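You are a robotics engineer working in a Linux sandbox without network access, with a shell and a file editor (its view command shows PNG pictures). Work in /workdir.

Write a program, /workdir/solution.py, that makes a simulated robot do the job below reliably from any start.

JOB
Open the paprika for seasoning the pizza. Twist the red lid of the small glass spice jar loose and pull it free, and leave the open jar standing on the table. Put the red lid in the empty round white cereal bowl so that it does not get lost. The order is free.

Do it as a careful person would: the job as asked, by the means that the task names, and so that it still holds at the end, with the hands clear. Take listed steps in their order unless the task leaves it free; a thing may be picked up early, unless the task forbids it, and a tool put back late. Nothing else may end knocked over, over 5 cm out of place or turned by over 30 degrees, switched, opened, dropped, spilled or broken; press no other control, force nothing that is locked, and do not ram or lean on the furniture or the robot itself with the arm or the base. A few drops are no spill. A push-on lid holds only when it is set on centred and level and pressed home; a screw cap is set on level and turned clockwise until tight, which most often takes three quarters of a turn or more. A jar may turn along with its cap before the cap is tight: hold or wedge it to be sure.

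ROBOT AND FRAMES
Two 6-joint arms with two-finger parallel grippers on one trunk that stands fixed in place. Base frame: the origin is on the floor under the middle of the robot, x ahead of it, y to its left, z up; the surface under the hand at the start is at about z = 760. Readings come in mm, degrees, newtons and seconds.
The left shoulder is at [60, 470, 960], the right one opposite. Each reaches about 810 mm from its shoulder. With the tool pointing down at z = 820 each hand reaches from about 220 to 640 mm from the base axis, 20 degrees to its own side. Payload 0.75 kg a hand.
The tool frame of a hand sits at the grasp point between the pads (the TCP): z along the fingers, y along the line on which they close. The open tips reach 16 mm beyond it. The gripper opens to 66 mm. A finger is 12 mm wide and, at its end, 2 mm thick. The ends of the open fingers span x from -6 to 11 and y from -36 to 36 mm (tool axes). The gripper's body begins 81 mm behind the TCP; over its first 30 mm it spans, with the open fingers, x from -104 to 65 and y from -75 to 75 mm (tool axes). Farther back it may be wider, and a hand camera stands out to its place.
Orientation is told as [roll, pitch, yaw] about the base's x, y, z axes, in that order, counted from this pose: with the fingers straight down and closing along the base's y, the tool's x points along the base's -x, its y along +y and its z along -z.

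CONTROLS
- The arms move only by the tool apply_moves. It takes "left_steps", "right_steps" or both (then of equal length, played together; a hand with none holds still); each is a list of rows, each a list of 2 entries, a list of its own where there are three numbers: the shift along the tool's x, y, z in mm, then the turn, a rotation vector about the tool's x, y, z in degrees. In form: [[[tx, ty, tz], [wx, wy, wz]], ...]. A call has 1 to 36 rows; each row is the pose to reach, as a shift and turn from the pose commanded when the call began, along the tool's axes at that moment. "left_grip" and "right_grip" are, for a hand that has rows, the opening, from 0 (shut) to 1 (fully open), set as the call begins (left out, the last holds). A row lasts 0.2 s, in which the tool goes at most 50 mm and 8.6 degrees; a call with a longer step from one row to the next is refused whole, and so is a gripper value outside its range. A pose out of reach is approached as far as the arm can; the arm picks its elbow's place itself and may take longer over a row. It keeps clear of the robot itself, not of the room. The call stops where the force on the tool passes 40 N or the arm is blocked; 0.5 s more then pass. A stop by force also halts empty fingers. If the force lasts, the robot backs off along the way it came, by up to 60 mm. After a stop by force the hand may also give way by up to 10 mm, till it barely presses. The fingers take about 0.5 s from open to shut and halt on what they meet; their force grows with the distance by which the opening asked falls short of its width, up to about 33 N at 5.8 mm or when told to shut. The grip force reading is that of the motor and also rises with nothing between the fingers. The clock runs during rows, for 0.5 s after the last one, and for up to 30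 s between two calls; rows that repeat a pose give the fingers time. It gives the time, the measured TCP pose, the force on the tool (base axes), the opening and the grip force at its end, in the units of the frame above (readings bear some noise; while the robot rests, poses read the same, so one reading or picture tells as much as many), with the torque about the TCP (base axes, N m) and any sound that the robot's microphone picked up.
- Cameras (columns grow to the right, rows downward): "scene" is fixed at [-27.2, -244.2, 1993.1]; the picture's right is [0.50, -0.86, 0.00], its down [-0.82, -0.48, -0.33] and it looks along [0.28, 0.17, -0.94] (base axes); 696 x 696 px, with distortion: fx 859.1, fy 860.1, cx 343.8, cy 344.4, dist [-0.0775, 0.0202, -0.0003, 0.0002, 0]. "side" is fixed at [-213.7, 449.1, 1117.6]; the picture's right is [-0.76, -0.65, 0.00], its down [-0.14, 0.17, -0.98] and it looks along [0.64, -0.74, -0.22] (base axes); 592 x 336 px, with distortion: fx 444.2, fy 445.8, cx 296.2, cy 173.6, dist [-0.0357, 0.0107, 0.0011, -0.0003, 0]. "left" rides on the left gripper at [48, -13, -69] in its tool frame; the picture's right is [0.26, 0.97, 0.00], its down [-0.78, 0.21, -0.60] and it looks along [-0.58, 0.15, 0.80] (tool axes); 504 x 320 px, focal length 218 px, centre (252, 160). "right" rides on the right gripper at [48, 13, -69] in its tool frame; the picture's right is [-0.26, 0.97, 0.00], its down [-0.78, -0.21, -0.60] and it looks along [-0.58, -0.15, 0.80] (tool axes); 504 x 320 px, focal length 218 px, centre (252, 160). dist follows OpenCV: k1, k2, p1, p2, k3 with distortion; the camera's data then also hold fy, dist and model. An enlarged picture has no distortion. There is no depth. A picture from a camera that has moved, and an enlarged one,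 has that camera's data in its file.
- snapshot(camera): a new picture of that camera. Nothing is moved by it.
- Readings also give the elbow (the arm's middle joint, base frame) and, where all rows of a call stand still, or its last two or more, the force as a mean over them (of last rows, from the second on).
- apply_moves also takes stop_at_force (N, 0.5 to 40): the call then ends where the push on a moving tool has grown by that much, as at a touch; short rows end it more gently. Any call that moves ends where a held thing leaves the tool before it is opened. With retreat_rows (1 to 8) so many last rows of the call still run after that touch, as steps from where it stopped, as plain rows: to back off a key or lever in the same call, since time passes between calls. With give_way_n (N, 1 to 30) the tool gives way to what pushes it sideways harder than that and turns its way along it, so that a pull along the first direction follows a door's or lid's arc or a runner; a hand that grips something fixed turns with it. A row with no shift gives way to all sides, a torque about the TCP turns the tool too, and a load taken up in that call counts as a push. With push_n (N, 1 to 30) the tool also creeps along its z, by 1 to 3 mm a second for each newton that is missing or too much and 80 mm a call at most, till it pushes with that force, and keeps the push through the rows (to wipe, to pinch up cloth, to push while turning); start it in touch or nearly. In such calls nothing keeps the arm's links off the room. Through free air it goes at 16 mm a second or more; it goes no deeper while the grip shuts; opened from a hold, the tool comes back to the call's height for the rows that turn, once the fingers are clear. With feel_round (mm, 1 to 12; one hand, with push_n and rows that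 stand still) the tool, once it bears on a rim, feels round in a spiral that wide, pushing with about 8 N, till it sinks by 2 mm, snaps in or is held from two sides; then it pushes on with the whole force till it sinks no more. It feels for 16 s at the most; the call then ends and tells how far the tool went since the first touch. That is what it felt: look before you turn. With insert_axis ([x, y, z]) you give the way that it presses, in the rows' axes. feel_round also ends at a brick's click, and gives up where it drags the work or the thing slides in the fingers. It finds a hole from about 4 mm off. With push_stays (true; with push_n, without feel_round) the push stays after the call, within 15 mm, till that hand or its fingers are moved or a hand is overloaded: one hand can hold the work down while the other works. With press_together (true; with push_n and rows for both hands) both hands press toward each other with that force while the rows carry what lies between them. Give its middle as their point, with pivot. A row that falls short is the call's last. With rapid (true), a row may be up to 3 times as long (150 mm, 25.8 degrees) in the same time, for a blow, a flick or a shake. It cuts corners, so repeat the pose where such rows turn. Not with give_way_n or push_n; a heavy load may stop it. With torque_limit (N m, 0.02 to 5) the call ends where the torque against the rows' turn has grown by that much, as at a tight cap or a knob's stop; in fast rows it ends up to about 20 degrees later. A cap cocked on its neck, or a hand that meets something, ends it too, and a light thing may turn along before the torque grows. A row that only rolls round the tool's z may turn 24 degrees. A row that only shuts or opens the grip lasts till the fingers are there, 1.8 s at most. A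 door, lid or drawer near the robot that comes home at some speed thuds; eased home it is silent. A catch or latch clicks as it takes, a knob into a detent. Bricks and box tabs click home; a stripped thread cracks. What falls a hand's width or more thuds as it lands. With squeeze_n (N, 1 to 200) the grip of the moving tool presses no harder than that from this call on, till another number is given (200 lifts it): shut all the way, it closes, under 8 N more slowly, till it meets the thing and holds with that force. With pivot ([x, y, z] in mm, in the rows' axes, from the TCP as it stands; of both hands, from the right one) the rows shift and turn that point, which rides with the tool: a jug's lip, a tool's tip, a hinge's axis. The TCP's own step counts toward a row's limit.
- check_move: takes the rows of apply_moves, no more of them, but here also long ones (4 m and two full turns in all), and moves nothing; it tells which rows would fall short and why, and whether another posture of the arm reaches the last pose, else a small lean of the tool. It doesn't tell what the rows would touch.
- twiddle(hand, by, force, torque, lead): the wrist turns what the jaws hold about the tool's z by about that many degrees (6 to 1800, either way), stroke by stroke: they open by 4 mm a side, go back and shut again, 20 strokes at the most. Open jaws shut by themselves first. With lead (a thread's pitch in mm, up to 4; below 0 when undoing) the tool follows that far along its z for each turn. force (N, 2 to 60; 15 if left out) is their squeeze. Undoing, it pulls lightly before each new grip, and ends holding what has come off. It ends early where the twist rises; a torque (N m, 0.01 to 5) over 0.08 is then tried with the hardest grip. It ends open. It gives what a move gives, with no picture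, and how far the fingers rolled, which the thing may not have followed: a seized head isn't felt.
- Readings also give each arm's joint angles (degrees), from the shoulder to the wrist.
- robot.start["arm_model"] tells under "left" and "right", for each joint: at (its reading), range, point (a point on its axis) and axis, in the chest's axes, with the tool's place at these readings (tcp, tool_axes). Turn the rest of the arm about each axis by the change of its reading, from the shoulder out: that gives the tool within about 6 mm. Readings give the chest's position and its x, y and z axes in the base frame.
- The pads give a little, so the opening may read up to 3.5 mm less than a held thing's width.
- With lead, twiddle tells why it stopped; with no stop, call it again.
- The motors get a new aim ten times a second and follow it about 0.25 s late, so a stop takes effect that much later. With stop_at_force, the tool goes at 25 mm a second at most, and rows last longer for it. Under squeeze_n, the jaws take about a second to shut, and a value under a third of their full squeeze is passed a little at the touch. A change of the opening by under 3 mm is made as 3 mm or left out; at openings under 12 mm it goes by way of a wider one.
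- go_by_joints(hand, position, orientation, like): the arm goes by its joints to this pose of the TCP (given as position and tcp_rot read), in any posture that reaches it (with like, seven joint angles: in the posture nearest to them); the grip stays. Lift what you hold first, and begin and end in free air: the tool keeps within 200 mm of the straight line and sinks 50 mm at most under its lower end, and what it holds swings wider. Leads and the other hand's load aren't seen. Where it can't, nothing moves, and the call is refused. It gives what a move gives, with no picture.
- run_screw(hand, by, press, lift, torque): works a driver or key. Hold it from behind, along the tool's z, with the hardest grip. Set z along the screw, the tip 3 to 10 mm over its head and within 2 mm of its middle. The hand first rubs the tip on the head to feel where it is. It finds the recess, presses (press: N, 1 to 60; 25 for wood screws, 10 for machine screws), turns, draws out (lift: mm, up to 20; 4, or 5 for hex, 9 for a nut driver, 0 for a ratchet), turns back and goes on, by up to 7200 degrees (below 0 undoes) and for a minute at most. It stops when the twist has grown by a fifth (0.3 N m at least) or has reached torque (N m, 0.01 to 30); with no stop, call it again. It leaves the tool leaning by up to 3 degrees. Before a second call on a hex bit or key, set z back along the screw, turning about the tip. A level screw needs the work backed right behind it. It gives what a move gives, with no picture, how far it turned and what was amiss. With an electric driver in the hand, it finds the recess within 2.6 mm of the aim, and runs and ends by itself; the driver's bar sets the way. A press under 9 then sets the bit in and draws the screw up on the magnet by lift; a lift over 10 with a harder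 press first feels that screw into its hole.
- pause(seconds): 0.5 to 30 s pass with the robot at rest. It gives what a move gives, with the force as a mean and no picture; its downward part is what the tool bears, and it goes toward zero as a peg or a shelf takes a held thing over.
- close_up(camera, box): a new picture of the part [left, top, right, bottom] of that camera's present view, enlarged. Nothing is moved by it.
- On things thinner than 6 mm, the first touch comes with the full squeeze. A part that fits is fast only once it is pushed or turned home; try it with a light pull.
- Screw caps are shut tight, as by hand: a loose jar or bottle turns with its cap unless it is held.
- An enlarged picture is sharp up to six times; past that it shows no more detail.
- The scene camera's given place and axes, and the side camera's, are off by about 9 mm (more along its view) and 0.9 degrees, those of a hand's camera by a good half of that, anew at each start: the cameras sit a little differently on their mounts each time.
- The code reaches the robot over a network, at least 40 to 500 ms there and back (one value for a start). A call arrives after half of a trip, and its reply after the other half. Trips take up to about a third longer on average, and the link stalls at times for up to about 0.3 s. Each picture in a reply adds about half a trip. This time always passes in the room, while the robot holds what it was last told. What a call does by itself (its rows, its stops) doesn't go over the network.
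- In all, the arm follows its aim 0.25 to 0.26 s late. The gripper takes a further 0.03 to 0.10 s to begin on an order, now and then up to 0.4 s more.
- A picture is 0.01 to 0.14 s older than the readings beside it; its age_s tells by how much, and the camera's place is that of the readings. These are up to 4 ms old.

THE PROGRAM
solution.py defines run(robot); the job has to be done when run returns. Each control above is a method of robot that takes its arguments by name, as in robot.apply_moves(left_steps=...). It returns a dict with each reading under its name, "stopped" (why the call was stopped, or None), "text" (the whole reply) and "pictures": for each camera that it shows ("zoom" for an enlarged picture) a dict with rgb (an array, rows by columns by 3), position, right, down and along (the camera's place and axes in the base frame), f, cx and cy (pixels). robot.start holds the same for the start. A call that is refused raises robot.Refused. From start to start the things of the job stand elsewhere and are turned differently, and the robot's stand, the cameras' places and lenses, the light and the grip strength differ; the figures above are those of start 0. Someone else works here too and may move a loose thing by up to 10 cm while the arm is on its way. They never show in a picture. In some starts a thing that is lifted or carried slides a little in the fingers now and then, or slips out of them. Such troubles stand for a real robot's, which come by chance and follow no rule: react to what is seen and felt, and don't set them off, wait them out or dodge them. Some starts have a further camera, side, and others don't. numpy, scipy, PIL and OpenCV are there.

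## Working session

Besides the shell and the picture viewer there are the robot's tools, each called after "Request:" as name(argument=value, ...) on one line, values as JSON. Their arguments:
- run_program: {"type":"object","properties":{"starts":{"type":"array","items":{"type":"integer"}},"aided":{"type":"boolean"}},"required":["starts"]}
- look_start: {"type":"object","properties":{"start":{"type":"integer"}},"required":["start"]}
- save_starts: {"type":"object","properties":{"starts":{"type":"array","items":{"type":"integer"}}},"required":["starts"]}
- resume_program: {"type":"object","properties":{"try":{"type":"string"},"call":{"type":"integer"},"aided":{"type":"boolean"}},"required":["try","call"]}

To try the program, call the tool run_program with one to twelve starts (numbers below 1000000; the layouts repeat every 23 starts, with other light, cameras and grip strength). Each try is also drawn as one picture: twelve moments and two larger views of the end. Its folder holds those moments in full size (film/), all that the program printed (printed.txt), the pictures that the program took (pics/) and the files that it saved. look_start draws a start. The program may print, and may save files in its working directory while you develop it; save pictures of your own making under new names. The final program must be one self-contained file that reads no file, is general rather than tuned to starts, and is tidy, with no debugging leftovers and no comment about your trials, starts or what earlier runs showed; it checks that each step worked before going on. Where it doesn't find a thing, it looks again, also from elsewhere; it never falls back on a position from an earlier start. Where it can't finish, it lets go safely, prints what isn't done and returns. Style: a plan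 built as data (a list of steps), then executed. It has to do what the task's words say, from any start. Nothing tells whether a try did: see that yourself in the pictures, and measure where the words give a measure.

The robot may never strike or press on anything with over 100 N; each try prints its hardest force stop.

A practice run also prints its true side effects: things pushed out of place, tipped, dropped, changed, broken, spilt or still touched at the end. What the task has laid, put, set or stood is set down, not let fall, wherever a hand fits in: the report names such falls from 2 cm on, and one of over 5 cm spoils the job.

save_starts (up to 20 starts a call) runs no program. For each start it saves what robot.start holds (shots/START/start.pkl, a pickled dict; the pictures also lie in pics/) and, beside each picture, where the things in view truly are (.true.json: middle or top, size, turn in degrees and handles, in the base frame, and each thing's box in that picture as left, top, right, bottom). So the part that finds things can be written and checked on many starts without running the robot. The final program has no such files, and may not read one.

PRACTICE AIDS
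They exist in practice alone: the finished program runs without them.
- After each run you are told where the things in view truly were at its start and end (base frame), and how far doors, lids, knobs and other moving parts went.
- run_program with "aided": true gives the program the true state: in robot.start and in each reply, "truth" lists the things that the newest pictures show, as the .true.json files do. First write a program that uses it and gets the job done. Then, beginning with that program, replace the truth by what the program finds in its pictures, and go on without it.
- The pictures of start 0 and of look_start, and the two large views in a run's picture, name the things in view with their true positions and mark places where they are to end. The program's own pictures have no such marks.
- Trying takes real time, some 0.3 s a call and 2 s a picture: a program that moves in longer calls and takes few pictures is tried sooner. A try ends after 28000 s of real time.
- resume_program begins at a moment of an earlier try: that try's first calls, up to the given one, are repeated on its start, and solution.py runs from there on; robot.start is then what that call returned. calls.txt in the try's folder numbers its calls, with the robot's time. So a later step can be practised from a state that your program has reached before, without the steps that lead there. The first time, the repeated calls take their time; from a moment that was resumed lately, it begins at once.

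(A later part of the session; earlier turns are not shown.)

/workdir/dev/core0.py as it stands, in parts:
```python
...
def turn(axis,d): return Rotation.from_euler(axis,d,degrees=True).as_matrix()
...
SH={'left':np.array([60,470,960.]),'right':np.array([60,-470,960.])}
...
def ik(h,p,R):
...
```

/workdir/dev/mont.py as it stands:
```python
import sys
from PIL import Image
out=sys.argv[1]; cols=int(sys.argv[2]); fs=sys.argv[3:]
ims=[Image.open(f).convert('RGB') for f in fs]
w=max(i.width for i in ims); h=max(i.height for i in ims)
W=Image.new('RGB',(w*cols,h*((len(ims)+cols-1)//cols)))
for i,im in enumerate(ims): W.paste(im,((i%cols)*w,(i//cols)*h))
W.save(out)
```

View /tmp/m0.png

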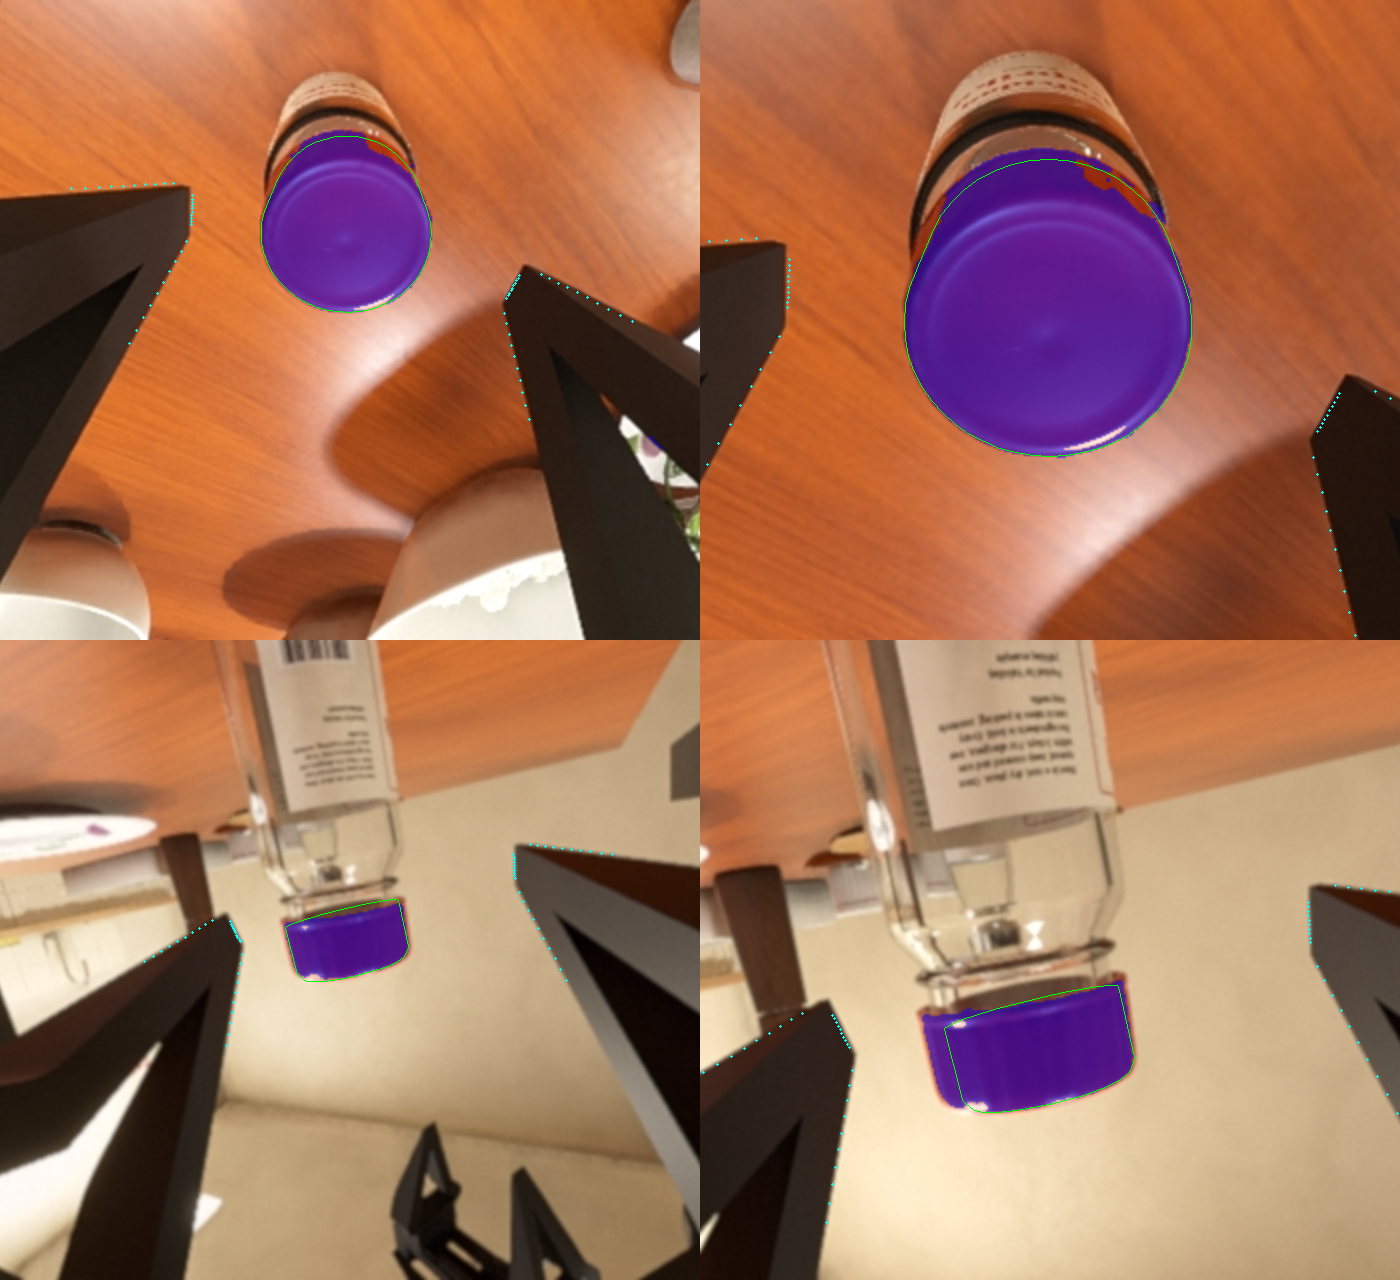

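Request:
run_program(starts=[1], aided=true)

```text
start 1: the program ran to its end; ended at 119 s after 83 calls; force stops 3, the hardest at 40 N; side effects: spice jar was pushed out of place; spice jar is still touched; picture: runs/005_start1/film.png
truly, at the start (base frame, mm): spice jar middle [338.0, 48.0, 810.0], turned -137.0 degrees; lid middle [338.0, 48.0, 854.0], turned -137.0 degrees; small bowl middle [388.0, -327.0, 794.0], turned 1.0 degrees; salt shaker middle [420.0, 170.0, 804.0], turned -90.0 degrees; mozzarella piece middle [584.0, -119.0, 795.0], turned -87.0 degrees; mozzarella piece middle [582.0, -95.0, 794.0], turned -80.0 degrees; mozzarella piece middle [614.0, -142.0, 805.0], turned -89.0 degrees; mozzarella piece middle [597.0, -135.0, 784.0], turned -98.0 degrees; mozzarella piece middle [621.0, -113.0, 801.0], turned -56.0 degrees; mozzarella piece middle [638.0, -148.0, 798.0], turned -91.0 degrees; mozzarella crumb middle [576.0, -70.0, 772.0], turned -82.0 degrees; mozzarella piece middle [599.0, -65.0, 790.0], turned -100.0 degrees; square bowl middle [634.0, -85.0, 804.0], turned -90.0 degrees
truly, at the end (base frame, mm): spice jar middle [375.0, 96.0, 812.0], turned -117.0 degrees; lid middle [371.0, 109.0, 856.0], turned -2.0 degrees; small bowl middle [388.0, -327.0, 794.0], turned 1.0 degrees; salt shaker middle [439.0, 187.0, 804.0], turned -101.0 degrees; mozzarella crumb middle [576.0, -70.0, 772.0], turned -82.0 degrees; mozzarella piece middle [599.0, -65.0, 790.0], turned -100.0 degrees; mozzarella piece middle [582.0, -95.0, 794.0], turned -80.0 degrees; flowered plate middle [636.0, 117.0, 769.0], turned -90.0 degrees; mozzarella crumb middle [639.0, -24.0, 773.0], turned -75.0 degrees; mozzarella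 piece middle [584.0, -119.0, 795.0], turned -87.0 degrees; mozzarella piece middle [603.0, -92.0, 791.0], turned -92.0 degrees; mozzarella piece middle [597.0, -111.0, 778.0], turned -88.0 degrees; mozzarella piece middle [613.0, -85.0, 778.0], turned -104.0 degrees; mozzarella crumb middle [627.0, -63.0, 769.0], turned -88.0 degrees; square bowl middle [634.0, -85.0, 804.0], turned -90.0 degrees; mozzarella piece middle [597.0, -135.0, 784.0], turned -98.0 degrees
right hand): the force on the tool passed its limit at 40 N (the readings are from after the stop) (hand on the other arm); the commanded pose is now the measured one 
67 r grip at [353.7  69.9 864.4] err [-3.8  0.2  6.5] [ 0.4 -0.1  0.5] F [0.5, 3.5, 6.4] M [0.04, -0.04, 0.0] gap 0.0  
68 r twist at [362.   73.6 865.2] err [  4.8 -35.    7.6] [ -1.6  -1.6 -28.1] F [12.3, 17.0, 3.9] M [-0.26, 0.37, 0.12] gap 0.0 stopped in row 6 (right hand): the force on the tool passed its limit at 40 N (the readings are from after the stop); the commanded pose is now the measured one 
68 l hold at [384.9  65.6 803.9] err [24.8 20.5 -7.3] [-0.4  2.7  5.2] F [-1.7, 4.2, 1.2] M [-0.37, -0.02, -0.14] gap 35.1 stopped in row 6 (right hand): the force on the tool passed its limit at 40 N (the readings are from after the stop); the commanded pose is now the measured one 
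   TRUE [('spice jar', [363.0, 86.0, 812.0], -118.0, 18), ('lid', [362.0, 100.0, 855.0], -19.0, 18)]
70 r grip at [359.9  73.3 863.3] err [-2.1 -0.3 -1.9] [0.  0.1 0. ] F [8.2, 13.2, 1.4] M [-0.44, 0.15, 0.18] gap 53.1  
71 r back at [359.  103.5 868.9] err [ 4.4 -5.  11.3] [ 0.2 -0.7 -0.2] F [-11.1, -27.2, 3.8] M [-0.11, 0.24, 0.17] gap 53.1  
   lid right [366.4 112.  854.4] 0.36 0.95 tcp [359.1 103.8 869. ]
74 r go at [361.6 106.6 870.4] err [-3.6 -2.1 10. ] [ 0.1 -0.6  0.6] F [-16.8, -30.6, 2.9] M [0.41, -0.16, 0.28] gap 53.4  
75 r grip at [363.7 107.  869.7] err [-1.5 -1.7  9.3] [ 0.2 -1.1  0.6] F [-0.1, -2.4, 8.9] M [-0.56, 0.21, 0.23] gap 38.1  
76 r twist at [362.2 111.  875.7] err [-5.7  2.2 15.3] [ 0.5  1.4 -1.7] F [-16.0, -22.9, 6.9] M [-0.18, 0.68, -0.44] gap 37.8  
76 l hold at [388.9  68.6 804.4] err [28.8 23.5 -6.8] [-0.1  1.3  5.3] F [1.7, 5.7, 1.5] M [0.45, -0.41, 0.14] gap 34.5  
   TRUE [('spice jar', [366.0, 89.0, 812.0], -118.0, 18), ('lid', [361.0, 102.0, 856.0], 17.0, 17)]
78 r grip at [367.5 112.  885. ] err [-0.4  3.2 24.6] [ 1.4 -1.3 -0.1] F [-5.6, -6.8, 10.2] M [-0.33, 0.24, 0.12] gap 53.1  
79 r back at [370.2 101.  859.2] err [ 5.  -7.7 -1.2] [-1.  -0.4  0.7] F [10.7, 9.1, 9.3] M [-0.53, 0.66, 0.62] gap 52.8  
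   lid right [373.9 129.1 848. ] 0.34 0.95 tcp [370.3 101.1 859.2]
82 r go at [375.3 105.1 858.3] err [  2.6 -20.7   4.3] [-1.2 -0.7  0.5] F [16.0, 25.8, 3.3] M [-0.38, 0.23, -0.05] gap 52.8 stopped in row 2 (right hand): the force on the tool passed its limit at 40 N (the readings are from after the stop) (hand on the other arm); the commanded pose is now the measured one
```

```bash
cd /workdir; cut -c1-215 runs/005_start1/printed.txt | head -50; cd runs/005_start1/pics; python3 /workdir/dev/mont.py /tmp/m0.png 2 $(ls *zoom.png | head -2) $(ls *left.png | sed -n 6p) $(ls *right.png | sed -n 6p)
```

```text
1 r go at [ 332.3 -249.2 1025.4] err [ 2.3  0.8 -4.6] [-0.7  0.6 -0.3] F [11.8, 9.5, 5.8] M [-0.37, 0.27, -0.02] gap 66.0  
2 l go at [ 330.3  198.  1023. ] err [ 0.3 -2.  -7. ] [0.6 0.8 0.2] F [10.0, -10.7, 2.5] M [0.27, 0.1, 0.02] gap 66.0  
cal left [-5.1  1.4  8.1] 0.43333333333333335
cal right [ 3.2 -3.6 -1.8] 0.9166666666666666
7 l joints at [320.3 100.5 935.5] err [ 1.3  0.2 -1. ] [ 0.3 -0.2  0. ] F [1.0, -2.4, 7.0] M [0.29, 0.07, 0.2] gap 66.0  
   q [ 45.   7.   0. 136. -41. -36.  25.] [44.9, 7.2, 0.0, 135.8, -41.3, -36.1, 25.1]
   lid left [353.6  42.5 853.8] 0.83 0.59 tcp [320.  100.6 935.2]
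10 l go at [330.5  96.5 861.4] err [-4.1  1.7 -4.9] [ 0.7  0.5 -0.3] F [-7.2, 5.3, 8.0] M [0.38, 0.1, -0.02] gap 66.0  
   lid left [353.9  78.7 854. ] 0.23 0.93 tcp [330.8  96.3 861.6]
13 l go at [339.  117.9 820.3] err [-0.6  0.  -0.5] [ 0.1  0.  -0.1] F [2.1, -5.1, 6.2] M [0.36, 0.18, 0.15] gap 66.0  
   lid left [360.1  45.1 863.2] 0.61 0.99 tcp [338.8 118.1 820. ]
16 l go at [357.9  48.  805.9] err [-2.2  2.9 -5.3] [ 0.5  0.2 -0.2] F [-6.4, 9.2, 7.3] M [-0.28, -0.12, -0.18] gap 66.0  
19 l grip at [358.5  46.9 805.5] err [-1.6  1.8 -5.7] [0.6 0.8 0.2] F [-5.2, 7.5, 6.5] M [-0.25, -0.14, -0.18] gap 38.4  
   TRUE [('spice jar', [344.0, 49.0, 810.0], -138.0, 2), ('lid', [345.0, 49.0, 855.0], -138.0, 2)]
21 r go at [323.6   2.2 951.9] err [ 1.  -3.5 -0. ] [-0.7 -0.1  0. ] F [-7.8, -14.3, -0.4] M [-0.31, 0.28, 0.05] gap 66.0  
   lid right [343.3  51.6 864. ] 0.75 0.94 tcp [323.7   2.6 952.2]
24 r go at [335.9  26.2 902.5] err [ 0.3 -4.2 -0.4] [-0.7 -0.1 -0.1] F [-9.4, -16.0, 1.7] M [-0.44, 0.19, 0.07] gap 66.0  
   lid right [345.4  52.5 859.3] 0.66 0.99 tcp [336.   26.6 902.7]
27 r go at [344.4  41.3 872.4] err [ 1.6 -4.2  0.1] [-0.7 -0.1 -0.1] F [-9.1, -17.0, 1.8] M [-0.37, 0.19, 0.12] gap 66.0  
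   lid right [346.6  53.8 856.7] 0.57 0.94 tcp [344.5  41.7 872.6]
30 r go at [346.5  46.7 862.5] err [ 1.1 -3.8 -0.2] [-0.7 -0.2 -0. ] F [-9.6, -17.2, 1.3] M [-0.29, 0.06, 0.1] gap 66.0  
   lid right [347.1  53.4 855.9] 0.58 0.96 tcp [346.6  47.  862.8]
grasp call 32
34 r grip at [345.4  48.9 863. ] err [-0.  -1.6  0.3] [-0.6 -0.2 -0. ] F [-10.7, -18.9, 0.9] M [0.4, -0.13, -0.08] gap 38.1  
35 r twist at [349.2  50.5 864.1] err [0.6 0.3 2.2] [ 0.1 -0.8  0.5] F [-16.5, -18.3, -0.2] M [0.5, -0.76, -0.26] gap 38.1  
35 l hold at [360.4  46.3 805.8] err [ 0.3  1.2 -5.4] [0.  1.6 1. ] F [0.2, 0.6, 3.8] M [-0.03, 0.27, 0.02] gap 38.4  
   TRUE [('spice jar', [346.0, 48.0, 811.0], -137.0, 2), ('lid', [347.0, 49.0, 856.0], -91.0, 3)]
38 r grip at [349.1  50.2 863.7] err [ 0.5 -0.   1.8] [-0.3 -0.4  0.1] F [-8.9, -12.5, 0.9] M [0.17, -0.07, -0.13] gap 53.1  
39 r back at [349.7  43.9 846.9] err [  3.8  -6.2 -15. ] [-2.1  0.4  0.7] F [11.7, 12.0, 0.1] M [-0.51, 0.51, 0.34] gap 53.1  
   lid right [349.8  53.7 857.3] 0.35 0.99 tcp [349.7  43.9 846.9]
42 r go at [349.6  43.8 847.1] err [  1.   -6.6 -16.3] [-2.1  0.3  0.6] F [0.8, -0.8, -4.4] M [0.0, -0.15, 0.13] gap 53.1  
43 r grip at [346.2  45.5 847.1] err [ -2.4  -4.9 -16.3] [-2.   0.5  0.7] F [-1.0, -0.7, 0.3] M [0.11, -0.29, 0.07] gap 42.3  
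44 r twist at [350.2  48.7 855.9] err [-1.1 -1.8 -7.5] [-1.2  0.5 -1. ] F [-18.0, -21.4, -3.0] M [0.17, -0.43, -0.6] gap 35.1  
44 l hold at [361.   46.1 805.9] err [ 0.9  1.  -5.3] [0.1 1.  0.7] F [0.3, 0.4, 3.7] M [0.13, 0.12, 0.39] gap 36.9  
   TRUE [('spice jar', [344.0, 54.0, 811.0], -124.0, 4), ('lid', [343.0, 57.0, 856.0], -78.0, 4)]
46 r grip at [351.1  48.4 856.8] err [-0.2 -2.1 -6.6] [-1.   0.1 -0. ] F [-11.3, -13.9, -1.8] M [0.19, -0.32, -0.22] gap 53.1  
47 r back at [353.3  41.  844.8] err [  4.7  -9.4 -18.6] [-2.9  0.3  0.7] F [11.8, 8.3, 1.5] M [-0.58, 0.54, 0.42] gap 53.1  
   lid right [353.2  65.4 858.2] 0.56 0.93 tcp [353.3  41.2 844.9]
50 r go at [351.8  59.7 864.1] err [-0.2 -2.4 -0.2] [-0.3 -0.3  0.1] F [-11.5, -21.0, 0.4] M [0.34, -0.14, -0.07] gap 53.4  
51 r grip at [346.5  62.3 864.2] err [-5.5  0.2 -0.1] [-0.4 -0.   0.5] F [-13.2, -17.2, 0.8] M [0.42, -0.34, -0.02] gap 37.2  
52 r twist at [347.2  64.  865. ] err [-7.5  1.8  0.7] [-0.4  0.1  0.5] F [-22.0, -22.5, 0.9] M [0.34, -0.31, -0.28] gap 37.2  
52 l hold at [363.5  48.5 804.6] err [ 3.4  3.4 -6.6] [0.4 1.1 1.2] F [2.2, 1.8, 3.2] M [-0.09, 0.22, -0.15] gap 36.6  
   TRUE [('spice jar', [347.0, 57.0, 811.0], -124.0, 3), ('lid', [347.0, 59.0, 856.0], -34.0, 3)]
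54 r grip at [354.3  60.3 865. ] err [-0.4 -1.9  0.7] [-0.3 -0.1  0.2] F [-8.2, -10.6, 3.0] M [-0.32, 0.19, 0.21] gap 53.4  
55 r back at [354.9  53.7 847.9] err [  2.9  -8.4 -16.4] [-2.9 -0.   1.9] F [9.6, 9.0, 2.0] M [-0.6, 0.53, 0.65] gap 53.4  
   lid right [355.9  69.  857.8] 0.5 0.97 tcp [354.9  53.7 847.9]
58 r go at [355.1  53.8 848.2] err [  0.4 -11.9 -15.7] [-2.9 -0.2  1.9] F [-15.6, -33.0, -3.7] M [0.29, -0.31, 0.36] gap 53.4  
59 r grip at [351.   56.3 847.9] err [ -3.7  -9.4 -16. ] [-3.  -0.   1.8] F [-9.4, -17.3, -0.2] M [-0.48, -0.04, 0.41] gap 40.8  
60 r twist at [355.3  61.8 859.8] err [-2.1 -4.1 -4.1] [-1.2  0.3 -0.9] F [-20.7, -27.6, 0.7] M [0.0, -0.2, -0.33] gap 30.9  
60 l hold at [368.5  52.3 804.7] err [ 8.4  7.2 -6.5] [0.5 0.4 1.7] F [3.4, 6.3, 3.5] M [0.25, 0.03, 0.09] gap 35.4  
```

View /tmp/m0.png

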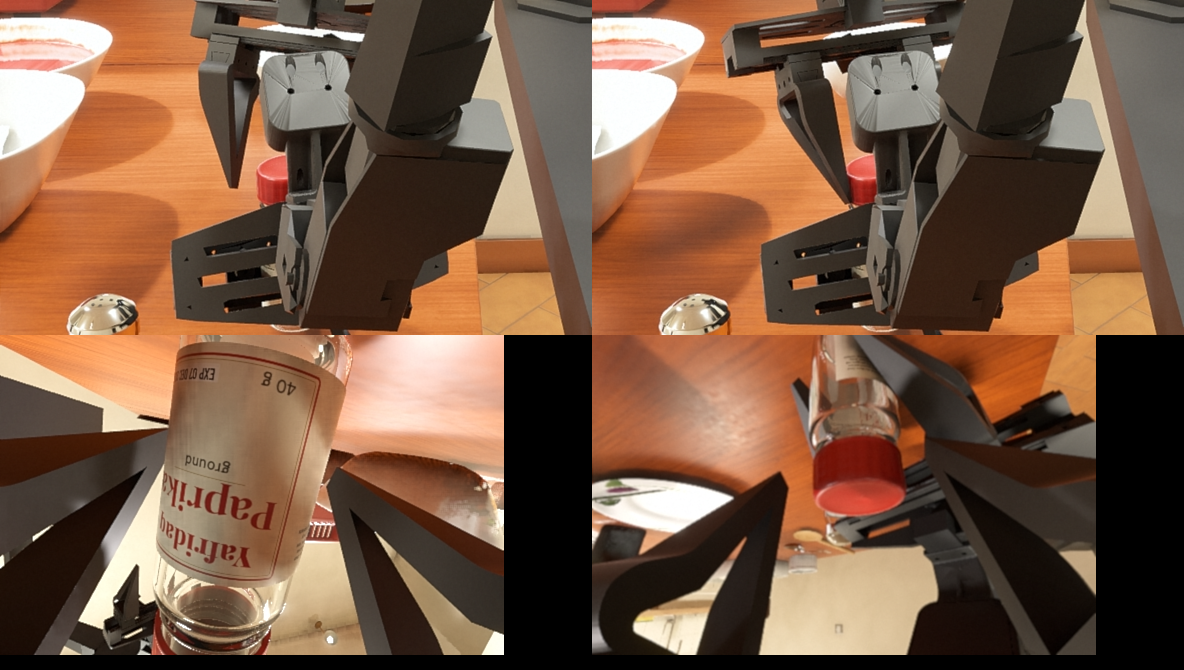

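```bash
cd /workdir; cat > dev/t2.py <<'E'
exec(open('/workdir/dev/core0.py').read())
import sys
log=pickle.load(open(sys.argv[1]+'/log.pkl','rb')); st=log[0][2]
def pose(r,h): return np.array(r[h+'_position']),turn('xyz',r[h+'_tcp_rot'])@DOWN
cmd={h:pose(st,h) for h in SH}; prev={h:ik(h,*cmd[h]) for h in SH}; ix=[0,1,3,4,5,6]
np.set_printoptions(linewidth=200,suppress=True,precision=1,formatter={'float':lambda x:f'{x:5.1f}'})
for i,(n,k,r) in enumerate(log[:int(sys.argv[2])]):
    for h in SH:
        if n=='apply_moves' and h+'_steps' in k:
            d,w=k[h+'_steps'][-1]; p,R=cmd[h]; cmd[h]=(p+R@d,R@Rotation.from_rotvec(w,degrees=True).as_matrix())
        elif n=='go_by_joints' and k['hand']==h: cmd[h]=(np.array(k['position']),turn('xyz',k['orientation'])@DOWN)
        else: continue
        q=ik(h,*cmd[h]); m=np.array(r[h+'_joint angles'])
        print(f'{i:2d}',h[0],'q',q[ix[1:3]],'dq',(q-prev[h])[ix],'err',(m-q)[ix],'p',pose(r,h)[0]-cmd[h][0]); prev[h]=q
E
python3 dev/t2.py runs/005_start1 56;  python3 dev/t2.py runs/004_start1 31; python3 dev/t2.py runs/003_start17 31
```

```text
 1 r q [ -1.8  98.0] dq [  0.4  -2.3  14.9  -0.0 -13.3 -59.6] err [ -0.1   1.1  -0.5  -0.1   0.2   0.2] p [  2.3   0.8  -4.6]
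 2 l q [  4.5  90.2] dq [-16.1 -17.6  33.3   0.0 -16.4 -56.0] err [  0.1   1.0  -0.0   0.2  -0.1   0.2] p [  0.3  -2.0  -7.0]
 7 l q [  7.0 135.9] dq [  0.0   2.5  45.6 -41.4 -121.6  20.5] err [ -0.1   0.2  -0.1   0.1   0.2  -0.4] p [  1.3   0.2  -1.0]
10 l q [ 22.3 133.5] dq [ -1.4  15.3  -2.3   7.1 -10.7 -11.1] err [  0.3   0.2   0.5  -0.0   0.3  -0.1] p [ -4.1   1.7  -4.9]
13 l q [ 31.1 134.6] dq [ -4.1   8.7   1.1  -0.4  -8.8  -5.6] err [  0.0  -0.1   0.1   0.1   0.1  -0.1] p [ -0.6   0.0  -0.5]
16 l q [ 37.3 120.0] dq [  7.2   6.2 -14.6   4.8   8.3   3.2] err [ -0.2   0.4   0.4  -0.2  -0.2  -0.4] p [ -2.2   2.9  -5.3]
19 l q [ 37.3 120.0] dq [  0.0   0.0   0.0   0.0   0.0   0.0] err [  0.0   0.4   0.2   0.1   0.2   0.2] p [ -1.6   1.8  -5.7]
21 r q [ 20.4  88.1] dq [ 19.9  22.3  -9.8   8.1 -41.7   5.4] err [ -0.2  -0.2   0.2  -0.5   0.6  -0.0] p [  1.0  -3.5  -0.0]
24 r q [ 28.9  84.3] dq [  0.2   8.4  -3.8   0.7  -4.6  -0.8] err [ -0.1  -0.4   0.5  -0.8   0.4   0.4] p [  0.3  -4.2  -0.4]
27 r q [ 34.4  81.1] dq [  0.2   5.5  -3.2   0.3  -2.2  -0.3] err [ -0.2  -0.3   0.2  -0.8   0.7   0.3] p [  1.6  -4.2   0.1]
30 r q [ 36.2  79.7] dq [  0.0   1.9  -1.4   0.1  -0.5  -0.1] err [ -0.1  -0.2   0.2  -0.9   0.6   0.4] p [  1.1  -3.8  -0.2]
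34 r q [ 36.2  79.7] dq [  0.0   0.0   0.0   0.0   0.0   0.0] err [  0.1  -0.1   0.0  -1.0   0.6   0.7] p [ -0.0  -1.6   0.3]
35 r q [ 45.8  62.0] dq [ -7.1   9.6 -17.7  21.3  26.2 -58.3] err [  0.1  -0.3  -0.1  -0.7  -0.1  -0.2] p [  0.6   0.3   2.2]
38 r q [ 45.8  62.0] dq [  0.0   0.0   0.0   0.0   0.0   0.0] err [  0.1  -0.2  -0.2  -0.8   0.1   0.5] p [  0.5  -0.0   1.8]
39 r q [ 36.3  79.8] dq [  7.0  -9.5  17.8 -21.2 -26.4  58.2] err [ -0.6   1.5  -0.5  -0.4   1.1  -1.2] p [  3.8  -6.2 -15.0]
42 r q [ 36.4  79.2] dq [ -0.2   0.2  -0.6   0.1   0.5  -0.3] err [ -0.3   1.4   0.2  -0.7   0.5  -0.5] p [  1.0  -6.6 -16.3]
43 r q [ 36.4  79.2] dq [  0.0   0.0   0.0   0.0   0.0   0.0] err [  0.0   1.4   0.3  -0.5   0.5  -0.4] p [ -2.4  -4.9 -16.3]
44 r q [ 46.1  61.1] dq [ -7.0   9.7 -18.1  21.0  26.5 -57.8] err [  0.2   0.5   0.1  -0.7   0.0   1.5] p [ -1.1  -1.8  -7.5]
46 r q [ 46.1  61.1] dq [  0.0   0.0   0.0   0.0   0.0   0.0] err [  0.1   0.6  -0.1  -0.8   0.2   0.5] p [ -0.2  -2.1  -6.6]
47 r q [ 36.4  79.2] dq [  7.0  -9.7  18.1 -21.0 -26.5  57.8] err [ -0.7   1.8  -0.2  -1.1   1.2  -0.9] p [  4.7  -9.4 -18.6]
50 r q [ 38.6  75.1] dq [  0.3   2.1  -4.1  -0.7   1.9   1.1] err [ -0.0  -0.4   0.6  -0.6  -0.1   0.1] p [ -0.2  -2.4  -0.2]
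51 r q [ 38.6  75.1] dq [  0.0   0.0   0.0   0.0   0.0   0.0] err [  0.6  -0.3   0.4  -0.5   0.3   0.2] p [ -5.5   0.2  -0.1]
52 r q [ 48.8  55.7] dq [ -6.9  10.3 -19.4  20.9  26.6 -56.9] err [  0.7  -0.3   0.4  -0.4   0.3   0.4] p [ -7.5   1.8   0.7]
54 r q [ 48.8  55.7] dq [  0.0   0.0   0.0   0.0   0.0   0.0] err [  0.0  -0.2   0.3  -0.3   0.3  -0.1] p [ -0.4  -1.9   0.7]
55 r q [ 38.6  75.1] dq [  6.9 -10.3  19.4 -20.9 -26.6  56.9] err [ -0.6   1.4  -0.3  -0.6   1.5  -2.4] p [  2.9  -8.4 -16.4]
 1 l q [-12.3 105.3] dq [-25.8 -34.3  48.4   0.0 -14.8 -55.7] err [ -0.2   0.7  -0.2   0.5   0.4  -0.0] p [  0.1  -0.7  -2.0]
 2 r q [ 11.3  83.2] dq [ 16.0  10.8   0.1  -0.1 -11.5  16.0] err [ -0.1  -0.6   0.5   0.0   0.3  -0.0] p [ -1.4  -3.4   1.3]
 3 r q [ 11.8  82.6] dq [  0.1   0.5  -0.5   0.1  -0.3  -0.0] err [ -0.2  -0.3   0.4  -0.1   0.6  -0.0] p [ -0.8  -4.1   0.7]
 4 l q [  6.7  82.7] dq [-25.0  18.9 -22.6  -0.2   2.8 -25.4] err [ -0.5  -0.7   0.7   0.7  -0.1  -0.2] p [ -2.7   1.9   0.9]
 6 r q [ 11.6  82.9] dq [  0.1  -0.2   0.3   0.1  -0.2 -90.1] err [  0.1  -0.1  -0.2  -0.5   0.0   0.4] p [  0.9   0.1   0.8]
 7 r q [ 11.3  83.2] dq [ -0.3  -0.3   0.3   0.4   0.6  -0.5] err [  0.4   0.2  -0.4  -0.4  -0.2   0.1] p [  0.7   2.6   0.6]
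 9 r q [ -5.9 104.6] dq [-12.5 -17.2  21.4  -0.3  -3.8  33.0] err [  0.2   1.2  -0.5  -0.1   0.4  -0.3] p [  0.6   2.2  -4.4]
10 l q [ 31.5  60.6] dq [ 46.5  24.9 -22.1  -0.1  -1.1  16.5] err [ -0.1  -1.0   0.6   0.2  -0.0  -0.1] p [ -0.8   2.5   5.3]
11 l q [ 32.0  59.6] dq [ -0.1   0.5  -0.9   0.1   0.2   0.1] err [ -0.1  -0.6   0.1   0.1   0.4  -0.1] p [ -0.7   1.7   4.7]
14 l q [ 32.8  67.8] dq [ -0.1   0.8   8.1   0.1  -9.2   0.1] err [  0.1  -0.9  -0.1  -0.0   0.3  -0.2] p [ -0.7  -0.2   8.0]
15 l q [ 33.1  67.9] dq [ -0.2   0.3   0.2   0.2   0.2   0.1] err [  0.1  -0.9   0.2   0.0  -0.0  -0.1] p [ -1.1  -0.5   6.8]
18 l q [ 34.7  71.7] dq [ -0.0   1.7   3.8  -0.1  -5.4  -0.1] err [  0.0  -0.4  -0.9   0.1   0.7  -0.1] p [  1.1  -2.8   8.5]
19 l q [ 34.3  72.8] dq [  0.1  -0.5   1.1  -0.1  -0.7  -0.1] err [ -0.1   0.0  -0.8   0.2   0.7  -0.0] p [  1.1  -1.2   3.6]
22 l q [ 33.8  72.6] dq [  0.1  -0.4  -0.2  -0.1   0.0  39.9] err [ -0.2   0.5  -0.2   0.2   0.4  -0.4] p [  0.5   1.0  -2.8]
23 l q [ 33.4  72.1] dq [  0.1  -0.4  -0.6   0.0   0.3   0.4] err [ -0.2   0.9  -0.2   0.2   0.6  -0.2] p [ -0.3   2.8  -7.0]
26 l q [ 33.0  72.0] dq [  0.0  -0.4  -0.1   0.0  -0.3 -80.1] err [ -0.0   1.2   0.0   0.1   0.1   0.0] p [ -1.2   1.1 -10.7]
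27 l q [ 32.6  71.9] dq [ -0.2  -0.4  -0.1   0.0   0.4  -0.4] err [  0.1   1.6   0.1   0.2   0.0   0.2] p [ -2.0   1.1 -14.1]
30 l q [ 11.7  80.2] dq [ -7.6 -20.9   8.2   0.1  12.4  32.3] err [ -0.1   1.4  -0.4   0.2   0.3  -0.5] p [  1.3  -1.2  -8.0]
 1 r q [-12.3 105.3] dq [-16.0 -25.9  31.4  -0.1  -6.1 -60.9] err [  0.1   0.8  -0.3   0.2   0.2  -0.0] p [  0.6   2.1  -2.2]
 2 l q [ 58.6  19.1] dq [ -7.2  35.3 -35.1  -0.1  -0.9 -97.1] err [  0.0  -0.2  -0.4   0.2   0.2   0.2] p [ -0.6  -0.7   3.3]
 3 l q [ 58.7  19.4] dq [  0.0   0.2   0.4  -0.1  -0.2  -0.2] err [ -0.0   0.5  -1.5   0.1   0.9   0.1] p [  0.2  -0.3   3.2]
 5 l q [ 58.2  20.4] dq [  0.1  -0.5   1.0   0.1  -0.5  90.2] err [ -0.1   1.8  -0.4   0.1   0.1  -0.4] p [ -0.2   0.5 -16.1]
 6 l q [ 56.9  19.2] dq [ -0.0  -1.3  -1.2   0.1   0.8   0.4] err [ -0.1   2.1  -0.4   0.2   0.2  -0.2] p [ -0.4   0.2 -18.7]
```

```bash
cd /workdir/runs/005_start1/pics; python3 /workdir/dev/mont.py /tmp/m0.png 3 $(ls *left.png | sed -n 3,5p) $(ls *right.png | sed -n 3,5p)
```

```text
(no output)
```

View /tmp/m0.png

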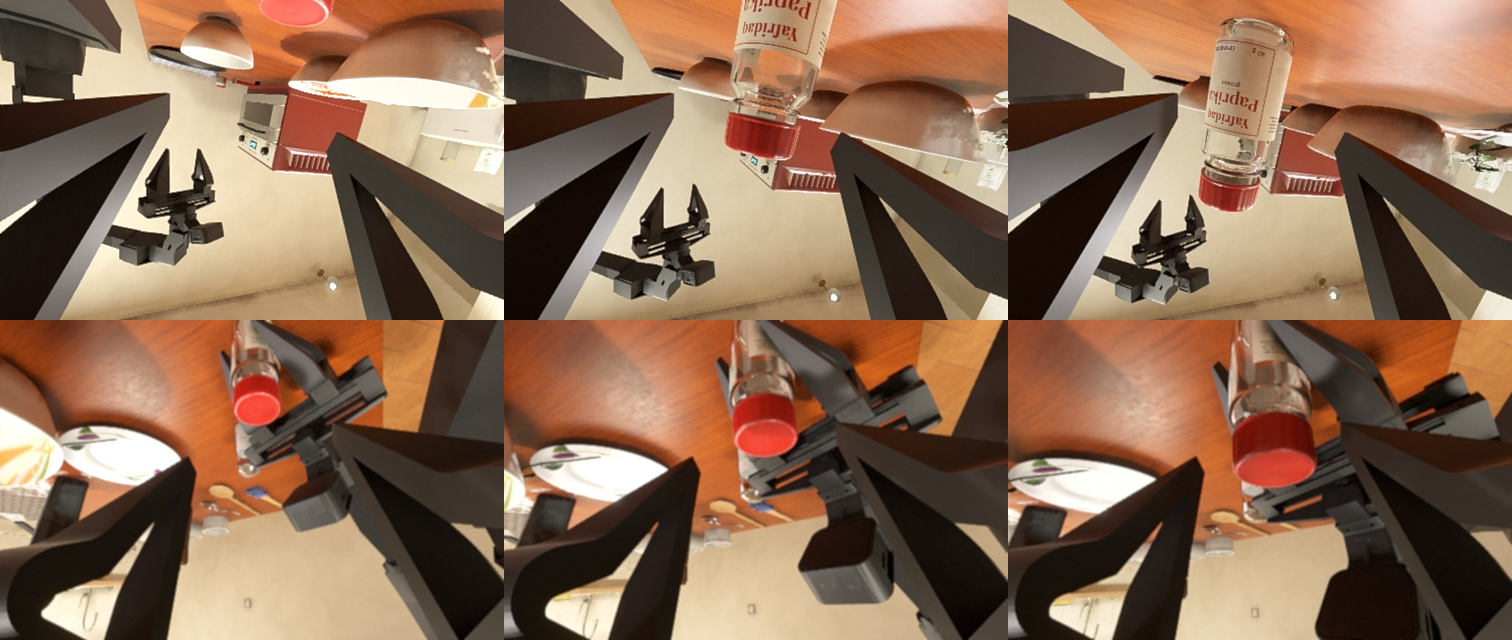

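```bash
cd /workdir; cat > dev/vis.py <<'E'
import math
import cv2
import numpy as np
from scipy.ndimage import map_coordinates
from scipy.optimize import least_squares
from scipy.spatial.transform import Rotation

UP = np.array([0.0, 0.0, 1.0])
ANGLES = np.linspace(0, 2 * np.pi, 48, endpoint=False)
RING = np.stack([np.cos(ANGLES), np.sin(ANGLES), 0 * ANGLES], 1)


def lathe(*profile):
    return np.vstack([RING * radius + UP * height for radius, height in profile])


def spin(vector):
    return Rotation.from_rotvec(vector, degrees=True).as_matrix()


LID = lathe((19.4, -9), (19.4, 7), (18, 9))


class View:
    def __init__(self, picture, shift=0.0, twist=np.eye(3)):
        self.eye = np.array(picture["position"], float) + shift
        self.axes = np.array([picture[k] for k in ("right", "down", "along")], float) @ twist.T
        self.focal = np.array([picture["f"], picture.get("fy", picture["f"])])
        self.centre = np.array([picture["cx"], picture["cy"]])
        self.lens = list(picture.get("dist", (0, 0)))[:2]
        self.rgb = cv2.GaussianBlur(picture["rgb"].astype(np.float32), (0, 0), 0.8)
        self.size = np.array(self.rgb.shape[1::-1])
        r, g, b = self.rgb.transpose(2, 0, 1)
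        chroma = r - np.minimum(g, b)
        self.hue = (g - b) / np.maximum(chroma, 1)
        self.sat = chroma / np.maximum(r, 1)
        self.red = (abs(self.hue) < 0.2) & (self.sat > 0.3) & (r > 45)

    def bulge(self, u):
        r2 = np.minimum((u * u).sum(-1, keepdims=True), 2)
        return 1 + self.lens[0] * r2 + self.lens[1] * r2 * r2

    def project(self, points):
        q = (points - self.eye) @ self.axes.T
        u = q[..., :2] / np.maximum(q[..., 2:], 1.0)
        return u * self.bulge(u) * self.focal + self.centre

    def ray(self, pixels):
        u = seen = (np.asarray(pixels, float) - self.centre) / self.focal
        for _ in range(4):
            u = seen / self.bulge(u)
        return u @ self.axes[:2] + self.axes[2]

    def inside(self, pixels, border=1):
        return ((pixels > border) & (pixels < self.size - border)).all(-1)

    def pick(self, image, pixels):
        index = np.clip(pixels, 0, self.size - 1).astype(int)
        return image[index[..., 1], index[..., 0]]

    def edges(self, pixels, normals, reach):
        steps = np.arange(-reach, reach + 0.01, 0.25)
        at = (pixels[:, None] + normals[:, None] * steps[:, None] - 0.5).astype(np.float32)
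        colour = cv2.remap(self.rgb, at[..., 0], at[..., 1], cv2.INTER_LINEAR, borderMode=cv2.BORDER_REPLICATE)
        inner = colour[:, :4].mean(1, keepdims=True)
        change = colour[:, -4:].mean(1, keepdims=True) - inner
        contrast = np.linalg.norm(change, axis=2)
        share = ((colour - inner) * change).sum(2) / np.maximum(contrast, 1) ** 2
        last = len(steps) - 1 - (share < 0.5)[:, ::-1].argmax(1)
        return pixels + normals * (steps[last] + 0.125)[:, None], contrast[:, 0]


def outline(view, body, count=48):
    pixels = view.project(body)
    order = cv2.convexHull(pixels.astype(np.float32), returnPoints=False)[:, 0]
    order = np.append(order, order[0])
    along = np.append(0, np.cumsum(np.linalg.norm(np.diff(pixels[order], axis=0), axis=1)))
    at = np.linspace(0, along[-1], count, endpoint=False)
    points = np.stack([np.interp(at, along, column) for column in body[order].T], 1)
    pixels = view.project(points)
    normals = (np.roll(pixels, -1, 0) - np.roll(pixels, 1, 0))[:, ::-1] * [1, -1]
    return points, normals / np.maximum(np.linalg.norm(normals, axis=1, keepdims=True), 1e-6)


def grid(*spans):
    return np.stack(np.meshgrid(*[np.arange(-s, s + 1e-6, step) for s, step in spans]), -1).reshape(-1, len(spans))


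def fingertip_edges():
    outer, front, back = np.array([[8.5, 34.4, 16], [8.5, 32.4, 16], [-1.1, 32.4, 16]])
    front_run, back_run = np.array([[0.21, 0.41, -1], [-0.344, 0.09, -1]])
    runs = [np.linspace(outer + 20 * front_run, outer + 2 * front_run, 10),
            np.linspace(0.8 * front + 0.2 * back, 0.2 * front + 0.8 * back, 10),
            np.linspace(back + 2 * back_run, back + 24 * back_run, 10)]
    return np.array([run * [1, side, 1] for side in (-1, 1) for run in runs])


def calibrate(view, tcp, axes):
    points = fingertip_edges() @ axes.T + tcp
    along = view.project(points[:, -1]) - view.project(points[:, 0])
    normals = along[:, ::-1] * [1, -1] * np.repeat([1, -1], 3)[:, None]
    normals = np.repeat(normals / np.linalg.norm(normals, axis=1, keepdims=True), 10, 0)
    points = points.reshape(-1, 3)
    light = np.log(view.rgb[..., 0] + 20)
    shifts = grid((15, 1), (11, 1), (15, 1.5)) @ axes.T
    pixels = view.project(points - shifts[:, None])
    step = view.pick(light, pixels + 2 * normals) - view.pick(light, pixels - 2 * normals)
    x = np.append(shifts[np.minimum(step, 0.8).mean(1).argmax()], np.zeros(3))

    def place(x):
        return view.project((points - view.eye - x[:3]) @ spin(x[3:]) + view.eye)

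    for reach in (5, 3.5):
        found = view.edges(place(x), normals, reach)[0]
        fit = least_squares(lambda x: np.append(((found - place(x)) * normals).sum(1), x[3:]),
                            x, loss="soft_l1", f_scale=0.4)
        x = fit.x
    return axes.T @ x[:3], axes.T @ x[3:], np.mean(abs(fit.fun[:-3]) < 0.8)


def fit_lid(view, near, span, lie=np.eye(3)):
    body = LID @ lie.T
    points, normals = outline(view, body + near, 32)
    distance = np.linalg.norm(near - view.eye)
    ahead = (near - view.eye) / distance
    across = np.cross(view.axes[1], ahead)
    across /= np.linalg.norm(across)
    step = max(1.8 * distance / view.focal[0], span / 20)
    shifts = grid((span, step), (span, step), (span, span / 3)) @ [across, np.cross(ahead, across), ahead]
    pixels = view.project(points + shifts[:, None])
    inner, outer = pixels - 2.5 * normals, pixels + 2.5 * normals
    contrast = np.linalg.norm(view.pick(view.rgb, inner) - view.pick(view.rgb, outer), axis=2)
    edge = np.where(view.pick(view.red, outer), 0.7 * np.minimum(contrast / 50, 1), 1)
    score = (view.pick(view.red, inner) * edge * view.inside(outer)).mean(1)
    x = np.append(near + shifts[score.argmax()], [0, 0])
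    for reach in (6, 4, 3.5):
        tilt = spin([*x[3:], 0])
        points, normals = outline(view, body @ tilt.T + x[:3])
        local = (points - x[:3]) @ tilt
        found, contrast = view.edges(view.project(points), normals, reach)
        use = (contrast > 15) & view.inside(found, 3) & view.pick(view.red, found - 3 * normals)

        def misfit(x):
            pixels = view.project(local @ spin([*x[3:], 0]).T + x[:3])
            return np.concatenate([((found - pixels) * normals).sum(1) * use, (x[:3] - near) / (2 * span), x[3:] / 6])

        fit = least_squares(misfit, x, loss="cauchy", f_scale=0.7)
        x = fit.x
    return x[:3], x[3:], np.mean((abs(fit.fun[:-5]) < 1.2) & use), score.max()
E
cat > dev/t3.py <<'E'
exec(open('/workdir/dev/vis.py').read())
import pickle,sys,time
DOWN=np.diag([-1.,1.,-1.]); np.set_printoptions(precision=1,suppress=True)
ims=[]
for run,J,lim in (('runs/004_start1',[338,48,854.],99),('runs/005_start1',[348,48,854.],42)):
  log=pickle.load(open(run+'/log.pkl','rb')); cal={}
  for i,(n,k,r) in enumerate(log[:lim]):
    if 'left_position' in r: last=r
    if n in('snapshot',) and k['camera'] in('left','right'):
        h=k['camera']; pic=list(r['pictures'].values())[0]; p=np.array(last[h+'_position']); R=Rotation.from_euler('xyz',last[h+'_tcp_rot'],degrees=True).as_matrix()@DOWN
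        c=calibrate(View(pic),p,R); cal.setdefault(h,c)
        v=View(pic,R@cal[h][0],spin(R@cal[h][1])); t=time.time(); f=fit_lid(v,np.array(J),20)
        print(i,h,'cal',c[0],c[1],round(c[2],2),'| tcp',p,'lid',f[0],f[1],round(f[2],2),round(f[3],2),round(time.time()-t,2))
        im=cv2.resize(pic['rgb'],None,fx=3,fy=3)
        cv2.polylines(im,[cv2.convexHull(np.round(v.project(LID@spin([*f[1],0]).T+f[0])*3-.5).astype(np.int32))],True,(0,255,0))
        ims.append(cv2.getRectSubPix(im,(320,300),tuple(map(float,v.project(f[0])*3))))
ims+=[ims[0]*0]*(-len(ims)%5)
cv2.imwrite('/tmp/m0.png',np.vstack([np.hstack(ims[i:i+5]) for i in range(0,len(ims),5)])[...,::-1])
E
python3 dev/t3.py
```

```text
12 left cal [-3.7  0.9  8.3] [-0.5  0.2  0.5] 0.98 | tcp [338.1  47.2 979.4] lid [332.1  47.2 848.1] [0.2 4.4] 0.67 1.0 0.04
16 left cal [-4.4  1.7  8.8] [-0.2 -0.1  0.8] 0.97 | tcp [337.6  47.7 928.8] lid [333.6  47.2 849.8] [-3.9  1.5] 0.67 0.98 0.06
20 left cal [-4.6  1.4  9.1] [-0.4  0.   0.8] 1.0 | tcp [337.9  49.6 890.2] lid [335.7  47.6 852.1] [-0.2  5.1] 0.71 0.87 0.07
24 left cal [-4.7  2.4  9.3] [-0.3 -0.   0.8] 1.0 | tcp [337.2  49.8 890.9] lid [334.9  48.1 851.9] [-0.8 -2.5] 0.71 0.87 0.09
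28 left cal [-4.8  0.1  9.1] [-0.5  0.   0.7] 1.0 | tcp [337.2  48.1 891.6] lid [336.9  48.8 854.5] [0.9 1. ] 0.69 0.89 0.07
33 right cal [ 3.8 -3.5 -1.4] [ 0.3 -0.1 -0.4] 1.0 | tcp [303.6 -83.2 949. ] lid [356.1  46.2 851.1] [4.7 0.4] 0.94 1.0 0.03
37 right cal [ 3.8 -3.4 -1.3] [ 0.2 -0.2 -0.3] 1.0 | tcp [313.9  -1.4 843.4] lid [347.5  40.3 845. ] [2.4 2.7] 0.75 0.97 0.06
4 left cal [-4.8  1.8  8.8] [-0.3 -0.   0.7] 1.0 | tcp [ 330.3  198.1 1023. ] lid [348.  48. 854.] [0. 0.] 0.0 0.0 0.02
6 right cal [ 3.  -4.  -1.4] [ 0.1  0.2 -0.5] 0.98 | tcp [ 331.6 -249.4 1025.1] lid [361.5  74.  856.3] [57.9 -0.1] 0.9 0.77 0.04
9 left cal [-5.7  1.3  8.2] [-0.4 -0.1  0.8] 0.98 | tcp [320.  100.6 935.2] lid [347.7  55.3 857.6] [-9.  -1.5] 0.31 0.41 0.06
12 left cal [-5.3  1.2  7.8] [-0.4 -0.2  0.8] 0.97 | tcp [330.8  96.3 861.6] lid [356.1  48.  858.5] [-1.3  0.9] 0.9 0.93 0.07
15 left cal [-5.8  1.1  8.5] [-0.5 -0.2  0.8] 1.0 | tcp [338.8 118.1 820. ] lid [357.1  51.4 858.6] [1.  2.3] 0.52 0.6 0.05
18 left cal [-5.7 -0.3  9.1] [-1.3 -0.3  0.4] 0.87 | tcp [358.1  47.8 805.9] lid [352.   42.6 844.9] [ 0.7 -1. ] 0.12 0.2 0.08
23 right cal [ 4.1 -4.6 -2. ] [-0.5 -0.2 -0.5] 0.85 | tcp [323.7   2.6 952.2] lid [345.2  55.8 858.6] [3.9 6.1] 0.98 1.0 0.04
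26 right cal [ 0.9 -6.1  4.3] [-0.   0.  -0.4] 0.67 | tcp [336.   26.6 902.7] lid [346.8  54.3 856.6] [4.5 3.8] 0.9 0.98 0.06
29 right cal [ 4.1 -2.1 -1. ] [ 0.9 -0.2  0.1] 1.0 | tcp [344.5  41.7 872.6] lid [346.6  52.7 856.8] [3.4 4.4] 0.98 0.86 0.07
32 right cal [ 4.  -2.3 -1.4] [ 0.6 -0.1 -0.1] 1.0 | tcp [346.6  47.  862.8] lid [346.9  52.1 856.5] [2.6 2.6] 0.92 0.84 0.07
41 right cal [ 11.8  -7.7 -16.7] [-0.9  0.  -1.9] 0.83 | tcp [349.7  43.9 846.9] lid [349.7  53.5 857. ] [2.8 2.3] 0.96 0.75 0.07
```

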